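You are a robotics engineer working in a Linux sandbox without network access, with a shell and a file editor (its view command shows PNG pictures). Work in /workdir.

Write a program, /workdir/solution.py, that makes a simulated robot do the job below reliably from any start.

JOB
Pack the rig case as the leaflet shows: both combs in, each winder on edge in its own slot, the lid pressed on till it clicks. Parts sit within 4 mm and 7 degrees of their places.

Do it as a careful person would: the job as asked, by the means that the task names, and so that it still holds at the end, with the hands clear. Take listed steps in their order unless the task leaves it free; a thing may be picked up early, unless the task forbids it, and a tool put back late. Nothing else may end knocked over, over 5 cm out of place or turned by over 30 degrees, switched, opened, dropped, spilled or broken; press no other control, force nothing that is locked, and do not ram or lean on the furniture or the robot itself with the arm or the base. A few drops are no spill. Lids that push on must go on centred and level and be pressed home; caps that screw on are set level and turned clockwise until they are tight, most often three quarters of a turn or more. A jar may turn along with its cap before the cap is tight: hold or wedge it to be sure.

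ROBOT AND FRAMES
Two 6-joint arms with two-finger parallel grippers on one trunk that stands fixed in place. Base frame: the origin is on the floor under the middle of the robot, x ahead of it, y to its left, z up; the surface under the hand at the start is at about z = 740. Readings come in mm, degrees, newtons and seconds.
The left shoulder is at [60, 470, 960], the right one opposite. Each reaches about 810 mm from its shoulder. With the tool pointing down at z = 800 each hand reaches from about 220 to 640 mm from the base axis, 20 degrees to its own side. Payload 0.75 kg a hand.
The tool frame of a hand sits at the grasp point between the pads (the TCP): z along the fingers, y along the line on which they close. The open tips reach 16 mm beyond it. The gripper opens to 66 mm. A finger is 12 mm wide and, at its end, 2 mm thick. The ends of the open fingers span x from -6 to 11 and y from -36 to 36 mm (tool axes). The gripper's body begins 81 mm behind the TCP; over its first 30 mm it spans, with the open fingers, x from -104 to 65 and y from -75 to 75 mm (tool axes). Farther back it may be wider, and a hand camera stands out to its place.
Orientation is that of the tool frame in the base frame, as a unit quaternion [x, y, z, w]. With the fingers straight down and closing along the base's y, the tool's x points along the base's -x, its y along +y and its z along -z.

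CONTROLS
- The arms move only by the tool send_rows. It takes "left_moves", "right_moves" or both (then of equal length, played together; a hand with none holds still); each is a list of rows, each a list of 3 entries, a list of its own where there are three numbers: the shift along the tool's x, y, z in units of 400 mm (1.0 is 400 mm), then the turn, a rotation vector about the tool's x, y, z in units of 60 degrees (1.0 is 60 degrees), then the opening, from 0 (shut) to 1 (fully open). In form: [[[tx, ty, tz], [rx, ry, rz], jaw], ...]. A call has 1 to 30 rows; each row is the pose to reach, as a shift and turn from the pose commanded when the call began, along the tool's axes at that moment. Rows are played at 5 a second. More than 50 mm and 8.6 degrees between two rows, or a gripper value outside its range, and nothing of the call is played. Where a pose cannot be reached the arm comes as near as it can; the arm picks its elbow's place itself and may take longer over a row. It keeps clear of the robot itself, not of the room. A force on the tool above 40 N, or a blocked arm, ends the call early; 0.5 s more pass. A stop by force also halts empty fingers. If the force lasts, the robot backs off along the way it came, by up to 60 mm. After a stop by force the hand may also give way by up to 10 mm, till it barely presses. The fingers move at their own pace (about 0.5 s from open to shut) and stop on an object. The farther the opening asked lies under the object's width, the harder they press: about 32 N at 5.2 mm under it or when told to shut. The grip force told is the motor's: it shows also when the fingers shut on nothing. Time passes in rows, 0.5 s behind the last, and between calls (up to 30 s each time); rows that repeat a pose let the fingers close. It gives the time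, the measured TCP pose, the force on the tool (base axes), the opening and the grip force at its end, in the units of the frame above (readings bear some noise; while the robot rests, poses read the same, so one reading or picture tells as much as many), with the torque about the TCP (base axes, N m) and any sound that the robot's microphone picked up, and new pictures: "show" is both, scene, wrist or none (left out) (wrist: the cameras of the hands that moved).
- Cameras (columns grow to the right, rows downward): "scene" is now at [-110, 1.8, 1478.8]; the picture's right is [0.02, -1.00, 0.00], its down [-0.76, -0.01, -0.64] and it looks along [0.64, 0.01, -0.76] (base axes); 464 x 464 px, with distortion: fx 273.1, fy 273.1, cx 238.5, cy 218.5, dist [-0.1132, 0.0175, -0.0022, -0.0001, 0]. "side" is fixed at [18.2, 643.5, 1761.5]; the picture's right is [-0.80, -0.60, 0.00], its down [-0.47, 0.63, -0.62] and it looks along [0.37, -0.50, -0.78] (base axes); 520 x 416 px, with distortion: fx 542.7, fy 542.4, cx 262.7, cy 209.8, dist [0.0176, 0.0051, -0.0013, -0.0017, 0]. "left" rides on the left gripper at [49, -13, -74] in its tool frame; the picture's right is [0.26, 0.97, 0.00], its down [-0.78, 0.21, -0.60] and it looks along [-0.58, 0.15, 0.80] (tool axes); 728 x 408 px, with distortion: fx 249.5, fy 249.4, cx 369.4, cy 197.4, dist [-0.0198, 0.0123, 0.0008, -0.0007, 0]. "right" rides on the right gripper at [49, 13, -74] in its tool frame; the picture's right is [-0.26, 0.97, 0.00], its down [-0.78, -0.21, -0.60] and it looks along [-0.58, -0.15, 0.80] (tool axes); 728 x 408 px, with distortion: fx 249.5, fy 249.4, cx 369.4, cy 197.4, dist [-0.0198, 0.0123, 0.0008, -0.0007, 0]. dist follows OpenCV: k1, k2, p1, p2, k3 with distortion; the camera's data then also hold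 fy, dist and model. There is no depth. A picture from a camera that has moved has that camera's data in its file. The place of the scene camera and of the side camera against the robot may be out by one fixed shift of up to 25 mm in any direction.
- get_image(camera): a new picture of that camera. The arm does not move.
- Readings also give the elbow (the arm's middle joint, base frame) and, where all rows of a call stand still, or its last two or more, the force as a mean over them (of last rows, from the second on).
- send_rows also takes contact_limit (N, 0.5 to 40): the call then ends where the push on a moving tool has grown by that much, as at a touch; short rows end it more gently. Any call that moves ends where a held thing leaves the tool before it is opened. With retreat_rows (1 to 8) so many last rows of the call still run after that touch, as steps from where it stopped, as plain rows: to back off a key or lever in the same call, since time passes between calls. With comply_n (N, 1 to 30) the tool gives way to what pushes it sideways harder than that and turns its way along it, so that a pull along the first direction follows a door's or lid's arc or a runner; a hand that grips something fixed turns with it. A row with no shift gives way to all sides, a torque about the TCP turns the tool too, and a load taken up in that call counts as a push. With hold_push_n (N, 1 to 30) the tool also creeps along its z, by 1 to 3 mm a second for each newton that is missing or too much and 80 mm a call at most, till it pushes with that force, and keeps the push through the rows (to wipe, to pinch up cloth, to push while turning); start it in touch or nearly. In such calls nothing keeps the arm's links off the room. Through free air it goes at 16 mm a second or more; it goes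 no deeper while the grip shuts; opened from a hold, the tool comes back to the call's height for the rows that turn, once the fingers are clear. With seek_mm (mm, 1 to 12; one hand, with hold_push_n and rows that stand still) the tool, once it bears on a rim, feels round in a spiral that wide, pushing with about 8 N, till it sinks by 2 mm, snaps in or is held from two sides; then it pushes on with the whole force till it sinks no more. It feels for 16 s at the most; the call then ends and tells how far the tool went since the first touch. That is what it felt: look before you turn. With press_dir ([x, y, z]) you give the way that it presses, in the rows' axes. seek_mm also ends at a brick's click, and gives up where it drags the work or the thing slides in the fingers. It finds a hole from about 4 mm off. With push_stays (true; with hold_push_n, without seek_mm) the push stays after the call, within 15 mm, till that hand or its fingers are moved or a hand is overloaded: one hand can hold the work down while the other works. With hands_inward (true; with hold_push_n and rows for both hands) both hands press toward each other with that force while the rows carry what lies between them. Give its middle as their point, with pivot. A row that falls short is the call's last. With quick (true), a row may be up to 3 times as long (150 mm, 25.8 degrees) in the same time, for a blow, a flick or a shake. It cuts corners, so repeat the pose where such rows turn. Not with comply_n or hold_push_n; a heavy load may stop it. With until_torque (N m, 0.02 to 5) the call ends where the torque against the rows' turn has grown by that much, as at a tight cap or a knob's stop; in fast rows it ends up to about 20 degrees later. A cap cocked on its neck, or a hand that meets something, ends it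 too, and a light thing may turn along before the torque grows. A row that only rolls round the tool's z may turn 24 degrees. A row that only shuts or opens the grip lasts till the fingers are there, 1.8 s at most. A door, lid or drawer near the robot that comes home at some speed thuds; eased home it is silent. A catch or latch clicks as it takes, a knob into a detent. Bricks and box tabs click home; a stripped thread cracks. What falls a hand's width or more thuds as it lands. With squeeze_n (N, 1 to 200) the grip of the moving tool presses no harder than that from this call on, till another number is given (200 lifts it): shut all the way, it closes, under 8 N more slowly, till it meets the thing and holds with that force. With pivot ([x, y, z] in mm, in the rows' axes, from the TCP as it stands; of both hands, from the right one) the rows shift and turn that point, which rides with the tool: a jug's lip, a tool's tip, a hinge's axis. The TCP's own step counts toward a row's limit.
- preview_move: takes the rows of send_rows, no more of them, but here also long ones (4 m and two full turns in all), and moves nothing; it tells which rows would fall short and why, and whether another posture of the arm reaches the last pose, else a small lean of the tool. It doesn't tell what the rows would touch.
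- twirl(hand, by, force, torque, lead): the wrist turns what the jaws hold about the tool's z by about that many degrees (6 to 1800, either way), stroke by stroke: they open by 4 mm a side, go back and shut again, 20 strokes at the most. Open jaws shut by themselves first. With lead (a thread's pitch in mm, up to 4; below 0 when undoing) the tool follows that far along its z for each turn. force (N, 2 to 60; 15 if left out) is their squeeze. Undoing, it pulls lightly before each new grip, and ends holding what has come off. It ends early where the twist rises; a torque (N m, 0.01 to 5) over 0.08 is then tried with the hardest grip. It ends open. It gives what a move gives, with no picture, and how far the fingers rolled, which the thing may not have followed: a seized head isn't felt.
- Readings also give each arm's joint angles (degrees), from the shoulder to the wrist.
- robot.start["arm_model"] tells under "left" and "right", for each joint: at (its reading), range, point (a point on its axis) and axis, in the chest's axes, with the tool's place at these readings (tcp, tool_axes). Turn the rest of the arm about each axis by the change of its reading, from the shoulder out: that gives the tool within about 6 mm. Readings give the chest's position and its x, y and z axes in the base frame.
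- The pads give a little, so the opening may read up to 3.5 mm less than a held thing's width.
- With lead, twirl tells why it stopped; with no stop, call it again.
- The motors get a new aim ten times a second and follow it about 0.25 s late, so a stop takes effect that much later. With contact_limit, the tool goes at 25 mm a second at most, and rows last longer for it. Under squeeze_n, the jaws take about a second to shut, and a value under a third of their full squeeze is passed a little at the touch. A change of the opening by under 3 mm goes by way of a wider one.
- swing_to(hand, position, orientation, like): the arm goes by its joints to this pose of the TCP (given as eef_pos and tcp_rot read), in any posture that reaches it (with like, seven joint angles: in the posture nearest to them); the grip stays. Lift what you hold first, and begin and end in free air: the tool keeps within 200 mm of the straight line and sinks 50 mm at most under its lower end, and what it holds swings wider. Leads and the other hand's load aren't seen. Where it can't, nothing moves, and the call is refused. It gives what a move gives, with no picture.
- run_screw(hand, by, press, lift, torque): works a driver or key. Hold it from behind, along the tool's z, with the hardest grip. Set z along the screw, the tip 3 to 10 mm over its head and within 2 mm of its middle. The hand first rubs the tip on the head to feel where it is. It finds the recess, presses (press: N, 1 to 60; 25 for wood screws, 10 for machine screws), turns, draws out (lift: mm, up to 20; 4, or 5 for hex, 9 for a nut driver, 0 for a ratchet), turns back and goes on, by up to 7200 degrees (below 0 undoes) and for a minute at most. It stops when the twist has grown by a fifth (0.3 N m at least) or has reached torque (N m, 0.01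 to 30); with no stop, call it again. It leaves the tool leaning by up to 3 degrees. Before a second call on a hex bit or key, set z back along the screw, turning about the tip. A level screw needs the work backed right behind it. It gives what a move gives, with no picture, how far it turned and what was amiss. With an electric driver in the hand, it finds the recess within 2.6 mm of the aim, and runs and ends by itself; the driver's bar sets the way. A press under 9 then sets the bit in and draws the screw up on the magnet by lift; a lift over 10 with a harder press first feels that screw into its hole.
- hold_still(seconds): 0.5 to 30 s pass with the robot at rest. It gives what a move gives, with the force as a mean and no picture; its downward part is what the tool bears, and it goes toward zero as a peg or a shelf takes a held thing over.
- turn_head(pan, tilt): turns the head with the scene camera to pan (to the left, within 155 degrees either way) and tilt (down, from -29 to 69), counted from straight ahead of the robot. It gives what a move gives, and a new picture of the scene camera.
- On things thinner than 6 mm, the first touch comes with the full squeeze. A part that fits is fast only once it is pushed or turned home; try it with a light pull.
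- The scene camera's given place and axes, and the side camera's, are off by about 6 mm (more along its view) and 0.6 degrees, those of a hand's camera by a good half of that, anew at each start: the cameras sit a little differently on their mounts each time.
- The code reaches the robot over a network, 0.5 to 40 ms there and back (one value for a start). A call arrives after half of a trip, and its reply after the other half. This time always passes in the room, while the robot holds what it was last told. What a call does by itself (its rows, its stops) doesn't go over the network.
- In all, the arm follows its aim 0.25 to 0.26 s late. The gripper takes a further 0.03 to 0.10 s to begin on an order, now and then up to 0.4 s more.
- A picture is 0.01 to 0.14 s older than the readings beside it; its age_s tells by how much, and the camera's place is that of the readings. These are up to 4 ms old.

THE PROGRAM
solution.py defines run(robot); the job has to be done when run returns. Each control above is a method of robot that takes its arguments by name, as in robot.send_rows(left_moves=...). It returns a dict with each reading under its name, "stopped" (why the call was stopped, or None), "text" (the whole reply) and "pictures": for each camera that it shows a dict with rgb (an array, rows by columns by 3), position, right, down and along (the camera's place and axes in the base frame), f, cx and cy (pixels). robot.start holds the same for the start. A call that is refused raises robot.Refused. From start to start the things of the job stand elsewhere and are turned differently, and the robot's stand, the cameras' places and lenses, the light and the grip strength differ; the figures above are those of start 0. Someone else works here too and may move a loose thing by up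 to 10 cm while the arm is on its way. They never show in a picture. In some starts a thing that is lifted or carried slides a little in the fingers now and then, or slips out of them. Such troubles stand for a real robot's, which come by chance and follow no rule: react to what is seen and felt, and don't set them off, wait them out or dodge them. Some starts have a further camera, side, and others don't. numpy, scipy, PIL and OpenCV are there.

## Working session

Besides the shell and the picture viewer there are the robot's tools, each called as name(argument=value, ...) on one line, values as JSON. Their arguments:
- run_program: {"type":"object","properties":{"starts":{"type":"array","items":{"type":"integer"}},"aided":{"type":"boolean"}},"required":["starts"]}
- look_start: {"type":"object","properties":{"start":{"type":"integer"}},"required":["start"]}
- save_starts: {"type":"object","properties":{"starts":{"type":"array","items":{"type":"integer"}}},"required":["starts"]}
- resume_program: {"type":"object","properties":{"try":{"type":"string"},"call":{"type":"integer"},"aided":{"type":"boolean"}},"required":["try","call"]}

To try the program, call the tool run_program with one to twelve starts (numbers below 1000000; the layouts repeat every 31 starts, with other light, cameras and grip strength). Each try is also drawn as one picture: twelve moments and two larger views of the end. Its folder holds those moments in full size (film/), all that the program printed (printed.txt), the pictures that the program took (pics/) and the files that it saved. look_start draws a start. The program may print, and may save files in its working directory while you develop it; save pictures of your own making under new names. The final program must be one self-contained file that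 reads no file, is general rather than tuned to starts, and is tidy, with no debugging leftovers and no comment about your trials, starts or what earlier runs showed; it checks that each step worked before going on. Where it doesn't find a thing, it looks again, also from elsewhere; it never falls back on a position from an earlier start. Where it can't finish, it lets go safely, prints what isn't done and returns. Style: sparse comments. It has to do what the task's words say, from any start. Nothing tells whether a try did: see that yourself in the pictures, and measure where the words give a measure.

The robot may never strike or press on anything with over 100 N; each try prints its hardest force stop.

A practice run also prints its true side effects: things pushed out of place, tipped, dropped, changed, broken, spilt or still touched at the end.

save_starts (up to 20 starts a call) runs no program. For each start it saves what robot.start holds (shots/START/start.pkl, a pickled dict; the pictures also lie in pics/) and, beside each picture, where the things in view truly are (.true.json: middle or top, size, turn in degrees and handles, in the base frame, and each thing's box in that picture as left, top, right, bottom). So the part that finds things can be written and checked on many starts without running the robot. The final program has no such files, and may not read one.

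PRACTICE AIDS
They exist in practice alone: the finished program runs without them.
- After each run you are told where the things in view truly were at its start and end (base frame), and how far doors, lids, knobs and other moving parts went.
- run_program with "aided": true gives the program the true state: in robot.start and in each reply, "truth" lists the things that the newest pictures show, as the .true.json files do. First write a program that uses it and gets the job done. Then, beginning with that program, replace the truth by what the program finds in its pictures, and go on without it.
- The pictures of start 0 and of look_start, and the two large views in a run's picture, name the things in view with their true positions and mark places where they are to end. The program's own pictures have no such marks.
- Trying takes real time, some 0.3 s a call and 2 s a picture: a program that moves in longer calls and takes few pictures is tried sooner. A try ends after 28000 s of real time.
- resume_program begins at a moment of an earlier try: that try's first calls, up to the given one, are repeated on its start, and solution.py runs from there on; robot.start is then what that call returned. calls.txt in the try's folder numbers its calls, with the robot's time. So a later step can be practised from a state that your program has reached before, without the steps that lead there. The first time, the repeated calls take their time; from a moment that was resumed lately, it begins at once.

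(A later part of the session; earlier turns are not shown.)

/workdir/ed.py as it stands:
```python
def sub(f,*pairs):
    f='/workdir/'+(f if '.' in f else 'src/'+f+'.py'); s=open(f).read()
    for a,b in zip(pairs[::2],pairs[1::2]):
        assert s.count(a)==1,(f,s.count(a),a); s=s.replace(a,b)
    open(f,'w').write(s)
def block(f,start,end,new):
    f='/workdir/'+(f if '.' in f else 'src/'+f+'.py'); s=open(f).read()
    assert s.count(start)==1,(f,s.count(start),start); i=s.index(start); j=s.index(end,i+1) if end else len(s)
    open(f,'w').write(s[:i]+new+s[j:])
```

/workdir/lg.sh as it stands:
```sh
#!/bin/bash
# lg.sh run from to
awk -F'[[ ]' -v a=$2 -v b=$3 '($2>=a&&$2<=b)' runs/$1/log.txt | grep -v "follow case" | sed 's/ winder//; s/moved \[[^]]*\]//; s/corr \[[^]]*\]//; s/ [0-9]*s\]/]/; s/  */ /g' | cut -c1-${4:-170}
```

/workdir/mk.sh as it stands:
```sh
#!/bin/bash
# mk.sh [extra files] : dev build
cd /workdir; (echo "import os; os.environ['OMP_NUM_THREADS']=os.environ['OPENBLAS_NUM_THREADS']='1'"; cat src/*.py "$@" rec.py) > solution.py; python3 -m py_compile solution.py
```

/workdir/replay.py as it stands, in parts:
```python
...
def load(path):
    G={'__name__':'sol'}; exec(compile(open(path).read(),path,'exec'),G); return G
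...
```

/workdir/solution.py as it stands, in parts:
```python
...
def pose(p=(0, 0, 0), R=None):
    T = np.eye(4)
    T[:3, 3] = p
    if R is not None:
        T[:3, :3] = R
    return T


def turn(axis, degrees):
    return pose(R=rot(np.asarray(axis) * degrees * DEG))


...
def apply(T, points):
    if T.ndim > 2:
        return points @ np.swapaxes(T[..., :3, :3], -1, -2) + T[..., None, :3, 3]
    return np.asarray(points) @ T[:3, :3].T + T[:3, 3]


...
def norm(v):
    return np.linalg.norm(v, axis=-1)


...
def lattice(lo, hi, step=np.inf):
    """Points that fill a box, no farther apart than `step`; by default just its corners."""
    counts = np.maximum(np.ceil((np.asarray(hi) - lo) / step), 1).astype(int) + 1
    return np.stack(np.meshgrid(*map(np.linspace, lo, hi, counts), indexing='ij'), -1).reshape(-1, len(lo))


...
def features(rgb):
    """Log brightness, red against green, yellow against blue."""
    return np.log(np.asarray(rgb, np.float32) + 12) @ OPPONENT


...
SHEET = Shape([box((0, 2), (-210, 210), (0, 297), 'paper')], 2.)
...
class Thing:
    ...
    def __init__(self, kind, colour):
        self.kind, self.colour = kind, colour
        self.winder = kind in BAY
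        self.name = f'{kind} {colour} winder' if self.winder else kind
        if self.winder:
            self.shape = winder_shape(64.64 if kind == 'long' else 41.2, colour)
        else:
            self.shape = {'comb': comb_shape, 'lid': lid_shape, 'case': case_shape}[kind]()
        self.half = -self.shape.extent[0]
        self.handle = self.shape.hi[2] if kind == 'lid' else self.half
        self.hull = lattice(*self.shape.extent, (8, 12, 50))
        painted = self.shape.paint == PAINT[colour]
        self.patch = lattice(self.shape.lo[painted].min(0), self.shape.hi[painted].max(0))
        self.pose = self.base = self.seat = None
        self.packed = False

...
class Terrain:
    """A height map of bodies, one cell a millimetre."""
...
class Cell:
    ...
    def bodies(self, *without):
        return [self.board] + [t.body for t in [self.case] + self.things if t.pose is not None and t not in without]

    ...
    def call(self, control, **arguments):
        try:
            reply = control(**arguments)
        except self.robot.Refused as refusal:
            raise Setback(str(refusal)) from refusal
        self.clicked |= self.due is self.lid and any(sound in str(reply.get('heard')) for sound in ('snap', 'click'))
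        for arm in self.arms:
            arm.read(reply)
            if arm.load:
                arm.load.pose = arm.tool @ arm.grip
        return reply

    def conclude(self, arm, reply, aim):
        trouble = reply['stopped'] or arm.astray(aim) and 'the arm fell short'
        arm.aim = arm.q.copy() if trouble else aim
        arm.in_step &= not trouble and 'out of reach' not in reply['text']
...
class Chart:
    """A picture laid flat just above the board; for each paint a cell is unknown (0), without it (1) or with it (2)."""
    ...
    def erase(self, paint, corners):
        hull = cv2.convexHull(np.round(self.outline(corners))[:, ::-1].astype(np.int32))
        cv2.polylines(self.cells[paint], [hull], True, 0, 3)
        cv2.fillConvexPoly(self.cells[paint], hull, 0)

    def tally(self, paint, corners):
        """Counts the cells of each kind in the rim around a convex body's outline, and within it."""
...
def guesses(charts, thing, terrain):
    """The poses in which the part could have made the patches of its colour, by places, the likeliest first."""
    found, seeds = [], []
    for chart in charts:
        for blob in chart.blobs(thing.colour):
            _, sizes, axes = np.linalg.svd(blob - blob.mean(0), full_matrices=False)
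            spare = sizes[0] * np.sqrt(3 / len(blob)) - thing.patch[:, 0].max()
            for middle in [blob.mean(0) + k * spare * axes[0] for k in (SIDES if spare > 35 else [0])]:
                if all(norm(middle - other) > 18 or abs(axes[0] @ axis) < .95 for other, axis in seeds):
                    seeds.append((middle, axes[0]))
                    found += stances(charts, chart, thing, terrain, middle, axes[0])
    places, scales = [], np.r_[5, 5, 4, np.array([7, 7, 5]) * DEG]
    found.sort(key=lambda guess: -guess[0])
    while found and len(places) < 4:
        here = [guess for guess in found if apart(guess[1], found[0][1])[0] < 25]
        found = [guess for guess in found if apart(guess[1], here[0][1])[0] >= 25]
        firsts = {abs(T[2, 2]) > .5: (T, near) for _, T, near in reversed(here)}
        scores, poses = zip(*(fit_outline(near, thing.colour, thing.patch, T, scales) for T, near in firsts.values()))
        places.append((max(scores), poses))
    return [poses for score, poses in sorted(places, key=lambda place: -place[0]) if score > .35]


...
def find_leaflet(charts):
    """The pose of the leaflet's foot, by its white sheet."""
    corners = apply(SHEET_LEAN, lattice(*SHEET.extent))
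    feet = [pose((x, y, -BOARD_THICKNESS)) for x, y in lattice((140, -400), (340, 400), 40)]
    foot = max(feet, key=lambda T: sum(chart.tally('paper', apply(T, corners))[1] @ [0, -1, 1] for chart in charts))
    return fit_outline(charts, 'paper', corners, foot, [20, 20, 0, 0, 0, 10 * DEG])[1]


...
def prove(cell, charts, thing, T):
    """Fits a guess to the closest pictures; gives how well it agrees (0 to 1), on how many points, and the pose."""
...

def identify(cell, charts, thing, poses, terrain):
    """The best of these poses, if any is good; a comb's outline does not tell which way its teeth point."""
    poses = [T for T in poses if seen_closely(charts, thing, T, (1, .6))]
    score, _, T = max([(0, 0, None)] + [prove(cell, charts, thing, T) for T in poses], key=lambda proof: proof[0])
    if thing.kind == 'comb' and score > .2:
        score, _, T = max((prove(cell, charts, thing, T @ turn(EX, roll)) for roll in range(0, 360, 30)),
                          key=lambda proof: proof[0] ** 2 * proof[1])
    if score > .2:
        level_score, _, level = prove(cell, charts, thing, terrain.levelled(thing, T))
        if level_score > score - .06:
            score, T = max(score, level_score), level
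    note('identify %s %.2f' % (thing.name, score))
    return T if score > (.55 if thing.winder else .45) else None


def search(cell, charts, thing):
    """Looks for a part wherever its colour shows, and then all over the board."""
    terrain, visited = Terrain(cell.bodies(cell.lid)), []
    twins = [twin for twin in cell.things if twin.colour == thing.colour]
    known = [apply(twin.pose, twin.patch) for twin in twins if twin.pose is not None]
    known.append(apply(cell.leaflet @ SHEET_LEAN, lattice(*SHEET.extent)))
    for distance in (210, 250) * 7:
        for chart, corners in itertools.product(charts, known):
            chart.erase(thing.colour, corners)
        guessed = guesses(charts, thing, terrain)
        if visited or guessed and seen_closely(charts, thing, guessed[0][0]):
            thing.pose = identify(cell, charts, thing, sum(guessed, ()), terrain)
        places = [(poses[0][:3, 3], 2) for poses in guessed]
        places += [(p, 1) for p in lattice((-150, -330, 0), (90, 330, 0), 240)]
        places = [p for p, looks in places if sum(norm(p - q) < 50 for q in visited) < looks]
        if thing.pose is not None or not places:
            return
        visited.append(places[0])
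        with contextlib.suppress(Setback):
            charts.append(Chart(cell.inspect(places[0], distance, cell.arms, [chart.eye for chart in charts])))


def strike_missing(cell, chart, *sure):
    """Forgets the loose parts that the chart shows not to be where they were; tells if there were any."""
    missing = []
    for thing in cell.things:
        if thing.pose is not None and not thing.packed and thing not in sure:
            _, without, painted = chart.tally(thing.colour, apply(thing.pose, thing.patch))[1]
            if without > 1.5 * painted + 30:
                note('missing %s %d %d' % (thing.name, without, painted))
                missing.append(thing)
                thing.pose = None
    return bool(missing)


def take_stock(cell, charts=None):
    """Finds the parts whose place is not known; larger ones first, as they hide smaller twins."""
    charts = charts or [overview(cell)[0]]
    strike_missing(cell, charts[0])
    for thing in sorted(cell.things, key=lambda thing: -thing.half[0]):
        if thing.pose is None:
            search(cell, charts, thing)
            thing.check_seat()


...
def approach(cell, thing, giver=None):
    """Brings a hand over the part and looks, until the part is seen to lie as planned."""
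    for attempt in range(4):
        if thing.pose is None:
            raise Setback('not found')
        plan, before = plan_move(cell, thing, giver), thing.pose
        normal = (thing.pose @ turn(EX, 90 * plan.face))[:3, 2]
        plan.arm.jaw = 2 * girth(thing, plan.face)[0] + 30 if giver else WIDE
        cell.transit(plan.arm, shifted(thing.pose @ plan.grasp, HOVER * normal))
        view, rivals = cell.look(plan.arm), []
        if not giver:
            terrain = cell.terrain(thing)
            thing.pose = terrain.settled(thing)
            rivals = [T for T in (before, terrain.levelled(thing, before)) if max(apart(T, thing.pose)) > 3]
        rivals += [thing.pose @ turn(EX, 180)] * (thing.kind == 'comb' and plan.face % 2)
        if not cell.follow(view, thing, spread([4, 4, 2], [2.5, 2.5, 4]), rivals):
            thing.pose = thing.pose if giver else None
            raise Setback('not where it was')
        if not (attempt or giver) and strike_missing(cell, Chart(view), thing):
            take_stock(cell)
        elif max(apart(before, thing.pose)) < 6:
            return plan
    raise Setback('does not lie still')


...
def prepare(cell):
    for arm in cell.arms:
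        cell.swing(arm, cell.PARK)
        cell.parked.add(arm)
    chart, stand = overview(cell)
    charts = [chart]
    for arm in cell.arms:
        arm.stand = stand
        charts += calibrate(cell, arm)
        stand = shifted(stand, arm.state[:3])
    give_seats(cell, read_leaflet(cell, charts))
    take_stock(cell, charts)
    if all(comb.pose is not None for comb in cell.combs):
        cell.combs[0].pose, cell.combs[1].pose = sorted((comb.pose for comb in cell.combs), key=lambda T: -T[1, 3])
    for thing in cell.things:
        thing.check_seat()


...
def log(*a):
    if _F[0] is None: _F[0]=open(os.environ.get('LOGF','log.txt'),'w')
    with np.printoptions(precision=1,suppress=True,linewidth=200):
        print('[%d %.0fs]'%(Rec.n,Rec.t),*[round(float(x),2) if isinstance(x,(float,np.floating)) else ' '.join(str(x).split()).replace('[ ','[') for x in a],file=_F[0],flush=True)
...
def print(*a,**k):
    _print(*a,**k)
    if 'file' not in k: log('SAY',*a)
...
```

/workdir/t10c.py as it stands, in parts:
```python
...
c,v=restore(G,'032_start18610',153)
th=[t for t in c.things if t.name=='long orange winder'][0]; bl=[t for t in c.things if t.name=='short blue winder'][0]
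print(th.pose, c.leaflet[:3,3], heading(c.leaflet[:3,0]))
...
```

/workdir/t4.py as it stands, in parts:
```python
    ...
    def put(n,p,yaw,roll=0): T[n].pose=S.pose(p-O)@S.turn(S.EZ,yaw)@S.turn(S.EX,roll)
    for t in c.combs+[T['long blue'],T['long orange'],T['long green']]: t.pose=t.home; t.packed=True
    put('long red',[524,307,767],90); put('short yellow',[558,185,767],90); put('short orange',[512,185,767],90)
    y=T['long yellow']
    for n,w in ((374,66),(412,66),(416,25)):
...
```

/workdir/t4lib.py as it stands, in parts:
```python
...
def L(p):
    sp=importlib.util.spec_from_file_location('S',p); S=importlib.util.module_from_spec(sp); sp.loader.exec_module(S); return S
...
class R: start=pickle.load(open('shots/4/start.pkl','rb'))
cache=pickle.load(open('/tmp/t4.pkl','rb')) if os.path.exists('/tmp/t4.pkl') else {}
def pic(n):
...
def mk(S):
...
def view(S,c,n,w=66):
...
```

View /workdir/v/a.png

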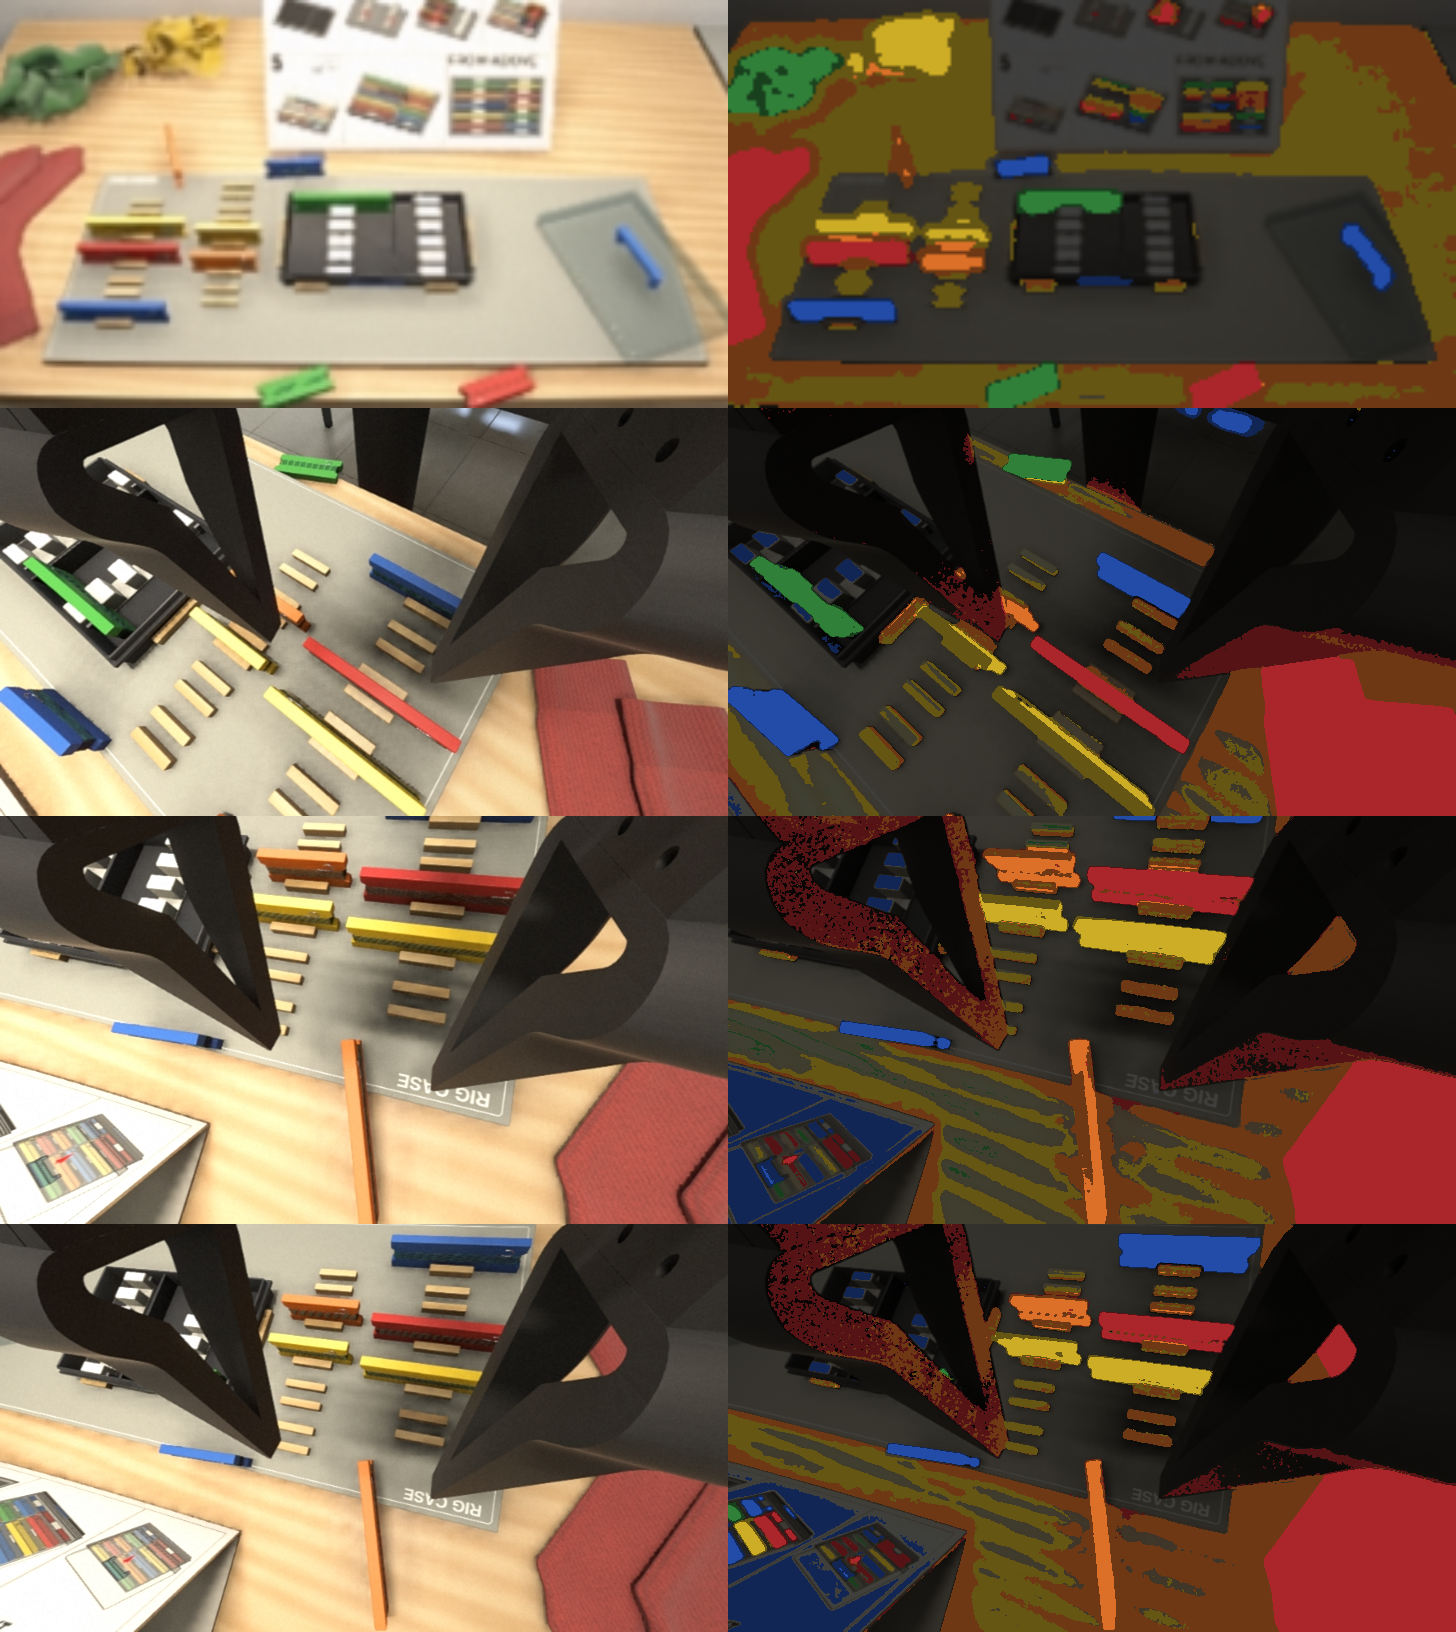

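```bash
cd /workdir && export OMP_NUM_THREADS=1 && cat > t6.py <<'E'
from t4lib import *
S=L(sys.argv[1])
c=mk(S); T={t.name[:-7]:t for t in c.winders}
def put(n,p,yaw,roll=0): T[n].pose=S.pose(p-O)@S.turn(S.EZ,yaw)@S.turn(S.EX,roll)
put('long red',[524,307,767],90); put('short yellow',[558,185,767],90); put('short orange',[512,185,767],90); put('long yellow',[570,307,767],90); put('long blue',[432,307,767],90); put('long green',[384,305,767],-113); put('short blue',[687,108,767],-85)
put('short green',[344,87,745],110,90); put('short red',[344,-140,745],-70,90)
T['long orange'].pose=S.pose([719,286,763]-O)@S.turn(S.EZ,18)@S.turn(S.EY,7)
c.combs[0].pose=S.pose([414,101,760.5]-O)@S.turn(S.EZ,90); c.combs[1].pose=S.pose([414,-71,760.5]-O)@S.turn(S.EZ,90); c.lid.pose=S.pose([502,-327,777]-O)@S.turn(S.EZ,-161)
ns=[3,6,8,11,13,16,20,22,25,27,30,32,35,39,42,44,48,51,53,57,61,64,66,70,73,75,78,82,84,86,90,93,96,99,102,105,108,111]
ch={n:S.Chart(view(S,c,n)) for n in ns}
pickle.dump(cache,open('/tmp/t4.pkl','wb'))
c.leaflet=S.find_leaflet([ch[n] for n in ns[:12]]); print(c.leaflet[:3,3])
for t in c.things:
    P=t.pose; print(t.name,[round(float(S.prove(c,[ch[n] for n in ns[a:b]],t,P)[0]),2) for a,b in ((0,12),(0,24),(24,99))],end='; ')
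y=T['long orange']; P=y.pose; y.pose=None; t=T['short orange']
print([(n,list(map(int,ch[n].tally('orange',S.apply(P,y.patch))[1]))) for n in ns if ch[n].tally('orange',S.apply(P,y.patch))[1][1:].sum()>30])
ter=S.Terrain(c.bodies(c.lid))
for a,b in ((0,12),(0,24),(24,99)):
    K=[ch[n] for n in ns[a:b]]
    for k in K: k.erase('orange',S.apply(c.leaflet@S.SHEET_LEAN,S.lattice(*S.SHEET.extent)))
    g=S.guesses(K,y,ter)
    print(a,b,[[(P[:3,3]+O,round(float(S.prove(c,K,y,P)[0]),2)) for P in p] for p in g].__repr__().replace('array',''),end=' -> ')
    P=S.identify(c,K,y,sum(g,()),ter); print(None if P is None else (P[:3,3]+O,P[2,:2]*57))
E
python3 t6.py final_034.py | grep -v ^loc; python3 t6.py final_034.py >/dev/null 2>&1 & python3 final.py; python3 t6.py solution.py | grep -v ^loc; wait
```

```text
[198.8 -52.7 -12. ]
comb [0.77, 0.79, 0.7]; comb [0.63, 0.62, 0.72]; long red winder [0.82, 0.77, 0.82]; long orange winder [0.8, 0.8, 0.38]; long yellow winder [0.64, 0.63, 0.66]; long green winder [0.83, 0.91, 0.88]; long blue winder [0.88, 0.89, 0.85]; short red winder [0.83, 0.87, 0.82]; short orange winder [0.58, 0.53, 0.6]; short yellow winder [0.54, 0.35, 0.44]; short green winder [0.85, 0.86, 0.85]; short blue winder [0.74, 0.84, 0.74]; lid [0.69, 0.74, 0.49]; [(3, [0, 415, 0]), (6, [4, 195, 771]), (8, [53, 254, 426]), (13, [21, 334, 240]), (16, [3, 93, 726]), (70, [4, 163, 681]), (73, [0, 415, 0]), (96, [165, 245, 184]), (108, [708, 47, 140]), (111, [608, 49, 21])]
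0 12 [[(([975.1, 334.4, 743.2]), 0.17), (([963. , 341.8, 755.1]), 0.22)], [(([738.4, 304.9, 742.9]), 0.04), (([724.5, 291.4, 755.2]), 0.79)], [(([521.6, 208.4, 760.4]), -0.12), (([515.6, 210.5, 766.5]), 0.22)], [(([515.2, 175.8, 758.9]), 0.09), (([512.6, 169.5, 768.6]), 0.25)]] -> (array([719.7, 286.6, 762.4]), array([-6.8,  2. ]))
0 24 [[(([735.5, 293.4, 750.1]), 0.23), (([720.2, 287.7, 759.7]), 0.8)], [(([961.5, 344.1, 755.1]), 0.22), (([973.2, 348.2, 744. ]), 0.16)], [(([521.1, 210. , 755.9]), -0.21), (([516. , 210.7, 766.6]), 0.15)]] -> (array([719.6, 286.5, 762.8]), array([-6.7,  1.6]))
24 99 [[(([975.6, 334.4, 742.5]), 0.06), (([964.3, 334.4, 755. ]), 0.23)], [(([514.6, 192.8, 758.9]), 0.12), (([516.8, 212.3, 769.5]), 0.15)], [(([517.1, 162.2, 758.7]), 0.12), (([512.8, 162.4, 766.6]), 0.14)]] -> None
unused ['_', '__init__', '__len__', 'run']
long [] lines 1983 False
[198.8 -52.7 -12. ]
comb [0.77, 0.79, 0.7]; comb [0.63, 0.62, 0.72]; long red winder [0.82, 0.77, 0.82]; long orange winder [0.81, 0.82, 0.38]; long yellow winder [0.8, 0.76, 0.78]; long green winder [0.83, 0.91, 0.88]; long blue winder [0.88, 0.89, 0.84]; short red winder [0.83, 0.87, 0.82]; short orange winder [0.67, 0.62, 0.71]; short yellow winder [0.72, 0.53, 0.64]; short green winder [0.85, 0.86, 0.85]; short blue winder [0.74, 0.85, 0.74]; lid [0.69, 0.74, 0.49]; [(3, [11, 404, 0]), (6, [17, 182, 771]), (8, [62, 245, 426]), (13, [73, 282, 240]), (16, [3, 93, 726]), (70, [42, 125, 681]), (73, [6, 409, 0]), (96, [169, 241, 184]), (108, [714, 41, 140]), (111, [625, 32, 21])]
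0 12 [[(([975.1, 334.4, 743.2]), 0.12), (([963. , 341.8, 755.1]), 0.23)], [(([737.7, 303. , 742.4]), -0.01), (([726.4, 293.1, 753.3]), 0.78)], [(([520.7, 209.8, 761.5]), -0.02), (([515.5, 210.7, 768.2]), 0.26)], [(([515.2, 173.4, 758.7]), 0.07), (([512.8, 170. , 767.9]), 0.27)]] -> (array([719.7, 286.6, 762.4]), array([-6.8,  1.9]))
0 24 [[(([737.2, 293.9, 750.1]), 0.18), (([721.7, 287.9, 759.5]), 0.81)], [(([961.5, 344.1, 755.1]), 0.21), (([973.2, 348.2, 744. ]), 0.16)], [(([519. , 208.7, 756.8]), -0.12), (([515.3, 210.4, 768.2]), 0.13)], [(([513.3, 171.5, 756.5]), 0.04), (([512.4, 171.4, 769. ]), 0.27)]] -> (array([719.5, 286.5, 762.8]), array([-6.8,  1.7]))
24 99 [[(([975.6, 334.4, 742.5]), 0.08), (([964.3, 334.4, 755. ]), 0.27)], [(([513.9, 197.6, 760.6]), 0.14), (([515.8, 210.7, 766.1]), 0.19)], [(([514.8, 163.3, 759.7]), 0.17), (([512.1, 163.6, 764.4]), 0.21)]] -> None
```

```bash
cd /workdir && export OMP_NUM_THREADS=1 && cp -r src src_036 && PYTHONPATH=. python3 - <<'E'
from ed import *
sub('d_kit','''        self.pose = self.base = self.seat = None
''','''        self.pose = self.last_seen = self.base = self.seat = None
''')
sub('f_cell','''                arm.load.pose = arm.tool @ arm.grip
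        return reply
''','''                arm.load.pose = arm.tool @ arm.grip
        for thing in self.things:
            if thing.pose is not None:
                thing.last_seen = thing.pose
        return reply
''')
sub('g_find','''if score > .35]''','''if score > .25]''',
'''def identify(cell, charts, thing, poses, terrain):''','''def identify(cell, charts, thing, poses, terrain, slack):''',
'''    return T if score > (.55 if thing.winder else .45) else None''','''    return T if score > (.55 if thing.winder else .45) * (1 - slack) else None''',
'''    """Looks for a part wherever its colour shows, and then all over the board."""''','''    """Looks for a part wherever its colour shows, then where it was last seen, and then all over the board."""''',
'''(210, 250) * 7:''','''(210, 250) * 10:''',
'''        guessed = guesses(charts, thing, terrain)
''','''        guessed = guesses(charts, thing, terrain) + [(thing.last_seen,)] * (thing.last_seen is not None)
''',
'''sum(guessed, ()), terrain)''','''sum(guessed, ()), terrain, .18 * (len(visited) > 3))''',
'''def take_stock(cell, charts=None):''','''def take_stock(cell, *sure, charts=None):''',
'''    strike_missing(cell, charts[0])
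''','''    strike_missing(cell, charts[0], *sure)
''','1.5 * painted + 30','1.5 * painted + 50')
sub('i_pack','''            take_stock(cell)
''','''            take_stock(cell, thing)
''')
sub('j_run','take_stock(cell, charts)','take_stock(cell, charts=charts)')
E
python3 final.py; sed -i 's/sum(g,()),ter)/sum(g,()),ter,.18)/' t4.py t6.py; python3 t6.py solution.py | tail -1; python3 - <<'E'
import glob,re,collections
H=collections.defaultdict(list)
for f in sorted(glob.glob('/workdir/runs/0[23]*/log.txt')):
    L=[l.split() for l in open(f) if ' identify ' in l]
    for l in L:
        s=float(l[-1]); k='w' if 'winder' in l else l[-2]
        if .3<s<(.55 if k=='w' else .45): H[k].append((f.split('/')[3][:3]+f.split('/')[3][9:],l[0][1:],s))
for k in H: print(k,len(H[k]),' '.join('%s:%s=%.2f'%x for x in H[k])[:1500])
E
```

```text
unused ['_', '__init__', '__len__', 'run']
long [] lines 1986 False
24 99 [[(([975.6, 334.4, 742.5]), 0.08), (([964.3, 334.4, 755. ]), 0.27)], [(([513.9, 197.6, 760.6]), 0.14), (([515.8, 210.7, 766.1]), 0.19)], [(([514.8, 163.3, 759.7]), 0.17), (([512.1, 163.6, 764.4]), 0.21)], [(([724.9, 288.1, 744.7]), -0.25), (([720.3, 286.1, 766.7]), 0.32)]] -> None
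w 57 0203100:31=0.43 0203101:238=0.47 0203101:281=0.37 0203101:284=0.37 0203101:286=0.37 0203101:288=0.37 0203101:290=0.37 0203101:292=0.37 0203101:294=0.37 0203101:297=0.37 0203101:330=0.35 0203105:37=0.36 0203109:31=0.34 0233102:71=0.54 0233102:74=0.50 0233102:76=0.50 0256200:31=0.33 0256204:143=0.36 0256214:232=0.53 0256214:235=0.53 0256214:237=0.53 0256214:239=0.53 0256214:241=0.53 0256214:243=0.53 0256214:245=0.53 0256214:255=0.32 0256214:258=0.32 0256214:260=0.32 0256214:262=0.32 0256214:264=0.32 0256214:266=0.32 0256214:268=0.32 0256214:271=0.32 0266204:30=0.47 0269302:33=0.51 03318616:54=0.35 03318616:74=0.44 03318616:77=0.44 03318616:77=0.52 03318616:77=0.52 03318616:541=0.52 03318616:544=0.40 03318616:551=0.39 03318616:553=0.39 03318616:556=0.39 03318616:559=0.39 03318616:561=0.46 03318616:648=0.54 03318616:648=0.54 03318616:648=0.54 03318616:710=0.37 03318616:712=0.48 03318616:714=0.48 03318616:716=0.48 03318616:718=0.48 03615509:37=0.46 03631004:158=0.48
comb 8 0223102:26=0.35 0223102:28=0.31 0223102:30=0.32 0223102:32=0.32 0223102:34=0.32 0233102:26=0.36 0233102:28=0.31 0233102:301=0.43
lid 12 0256216:26=0.39 0269303:36=0.43 0269303:39=0.43 0269303:41=0.43 0269303:43=0.43 0269303:45=0.43 03318616:36=0.42 03318616:39=0.42 03318616:41=0.42 03318616:43=0.42 03318616:45=0.42 03318616:48=0.43
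```

```bash
cd /workdir && (./lg.sh 025_start6214 226 300 130 | grep -E "identify|missing|SAY|PLAN" | uniq -f1; echo; ./lg.sh 026_start9303 20 90 130 | grep -E "identify lid|missing|SAY|PLAN" | uniq -f1; grep "PLAN lid" runs/026_start9303/log.txt | cut -c1-80)
```

```text
[230] identify long blue 0.26
[232] identify long blue 0.53
[248] identify long blue 0.00
[248] SAY long blue: not found
[253] identify long blue 0.00
[255] identify long blue 0.32
[281] SAY long blue: not found
[286] identify long blue 0.00
[288] identify long blue 0.58
[293] PLAN long blue at [-150.8 322.9 -0.6] left drag cost 8.27 face 1 pad [-1. 6.4 7. ] pitch 41.7 skew [0. 0. 0.] goal [-156.8 3
[297] SAY long blue: not where it was

[36] identify lid 0.43
[48] identify lid 0.60
[51] PLAN comb at [-173.2 118.3 8.2] left home cost 1.2 face 0 pad [-13. 0. 1.5] pitch 16.0 skew [0. 0. 0.] goal [0. 45.6 12.5] le
[78] PLAN comb at [-143.3 -64.7 9.4] right home cost 1.2 face 0 pad [-13. 0. 1.5] pitch 24.0 skew [0. 0. 0.] goal [0.1 -69.4 12.4]
[464 717s] PLAN lid at [-67.6 -294.7 25.2] right home cost 0.78 face 0 pad [0. 0
```

```bash
cd /workdir && export OMP_NUM_THREADS=1 && python3 - <<'E'
import glob,cv2,numpy as np,json
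import solution as S
R=[]
for d in sorted(glob.glob('shots/124??')):
    v=[]
    for c in ('scene','left','right'):
        f=d+'/pics/000_%s.png'%c; im=cv2.imread(f)[...,::-1]; F=S.features(cv2.GaussianBlur(im.astype(np.float32),(0,0),.7)); l=F[::4,::4].reshape(-1,3)
        dull=l[(S.norm(l[:,1:])<.25)&(l[:,0]>4.4)&(l[:,0]<5.45)]; g=im.mean(2).astype(np.float32)
        v.append([np.percentile(g,90),*np.median(dull,0)[1:],np.median(abs(g-cv2.blur(g,(3,3)))),(im.min(2)>240).mean()])
    R.append((int(d[6:]),np.array(v)))
def top(name,key): print(name,[(n,n%31,round(float(key(v)),2)) for n,v in sorted(R,key=lambda r:-key(r[1]))[:4]])
top('dark wrist',lambda v:-v[1:,0].mean()); top('dark scene',lambda v:-v[0,0]); top('cool',lambda v:-v[1,2]); top('warm',lambda v:v[1,2]); top('rg',lambda v:abs(v[1,1])); top('noise',lambda v:v[1,3]); top('scene blown',lambda v:v[0,4])
E
./mk.sh
```

```text
dark wrist [(12433, 2, -129.5), (12406, 6, -143.67), (12432, 1, -143.67), (12412, 12, -147.5)]
dark scene [(12412, 12, -135.67), (12406, 6, -145.0), (12470, 8, -145.0), (12456, 25, -147.67)]
cool [(12445, 14, 0.05), (12451, 20, 0.04), (12469, 7, 0.03), (12419, 19, 0.03)]
warm [(12415, 15, 0.16), (12443, 12, 0.14), (12450, 19, 0.14), (12449, 18, 0.12)]
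rg [(12445, 14, 0.09), (12446, 15, 0.06), (12477, 15, 0.06), (12428, 28, 0.06)]
noise [(12426, 26, 1.44), (12469, 7, 1.44), (12418, 18, 1.41), (12404, 4, 1.37)]
scene blown [(12446, 15, 0.1), (12411, 11, 0.08), (12451, 20, 0.03), (12453, 22, 0.02)]
```

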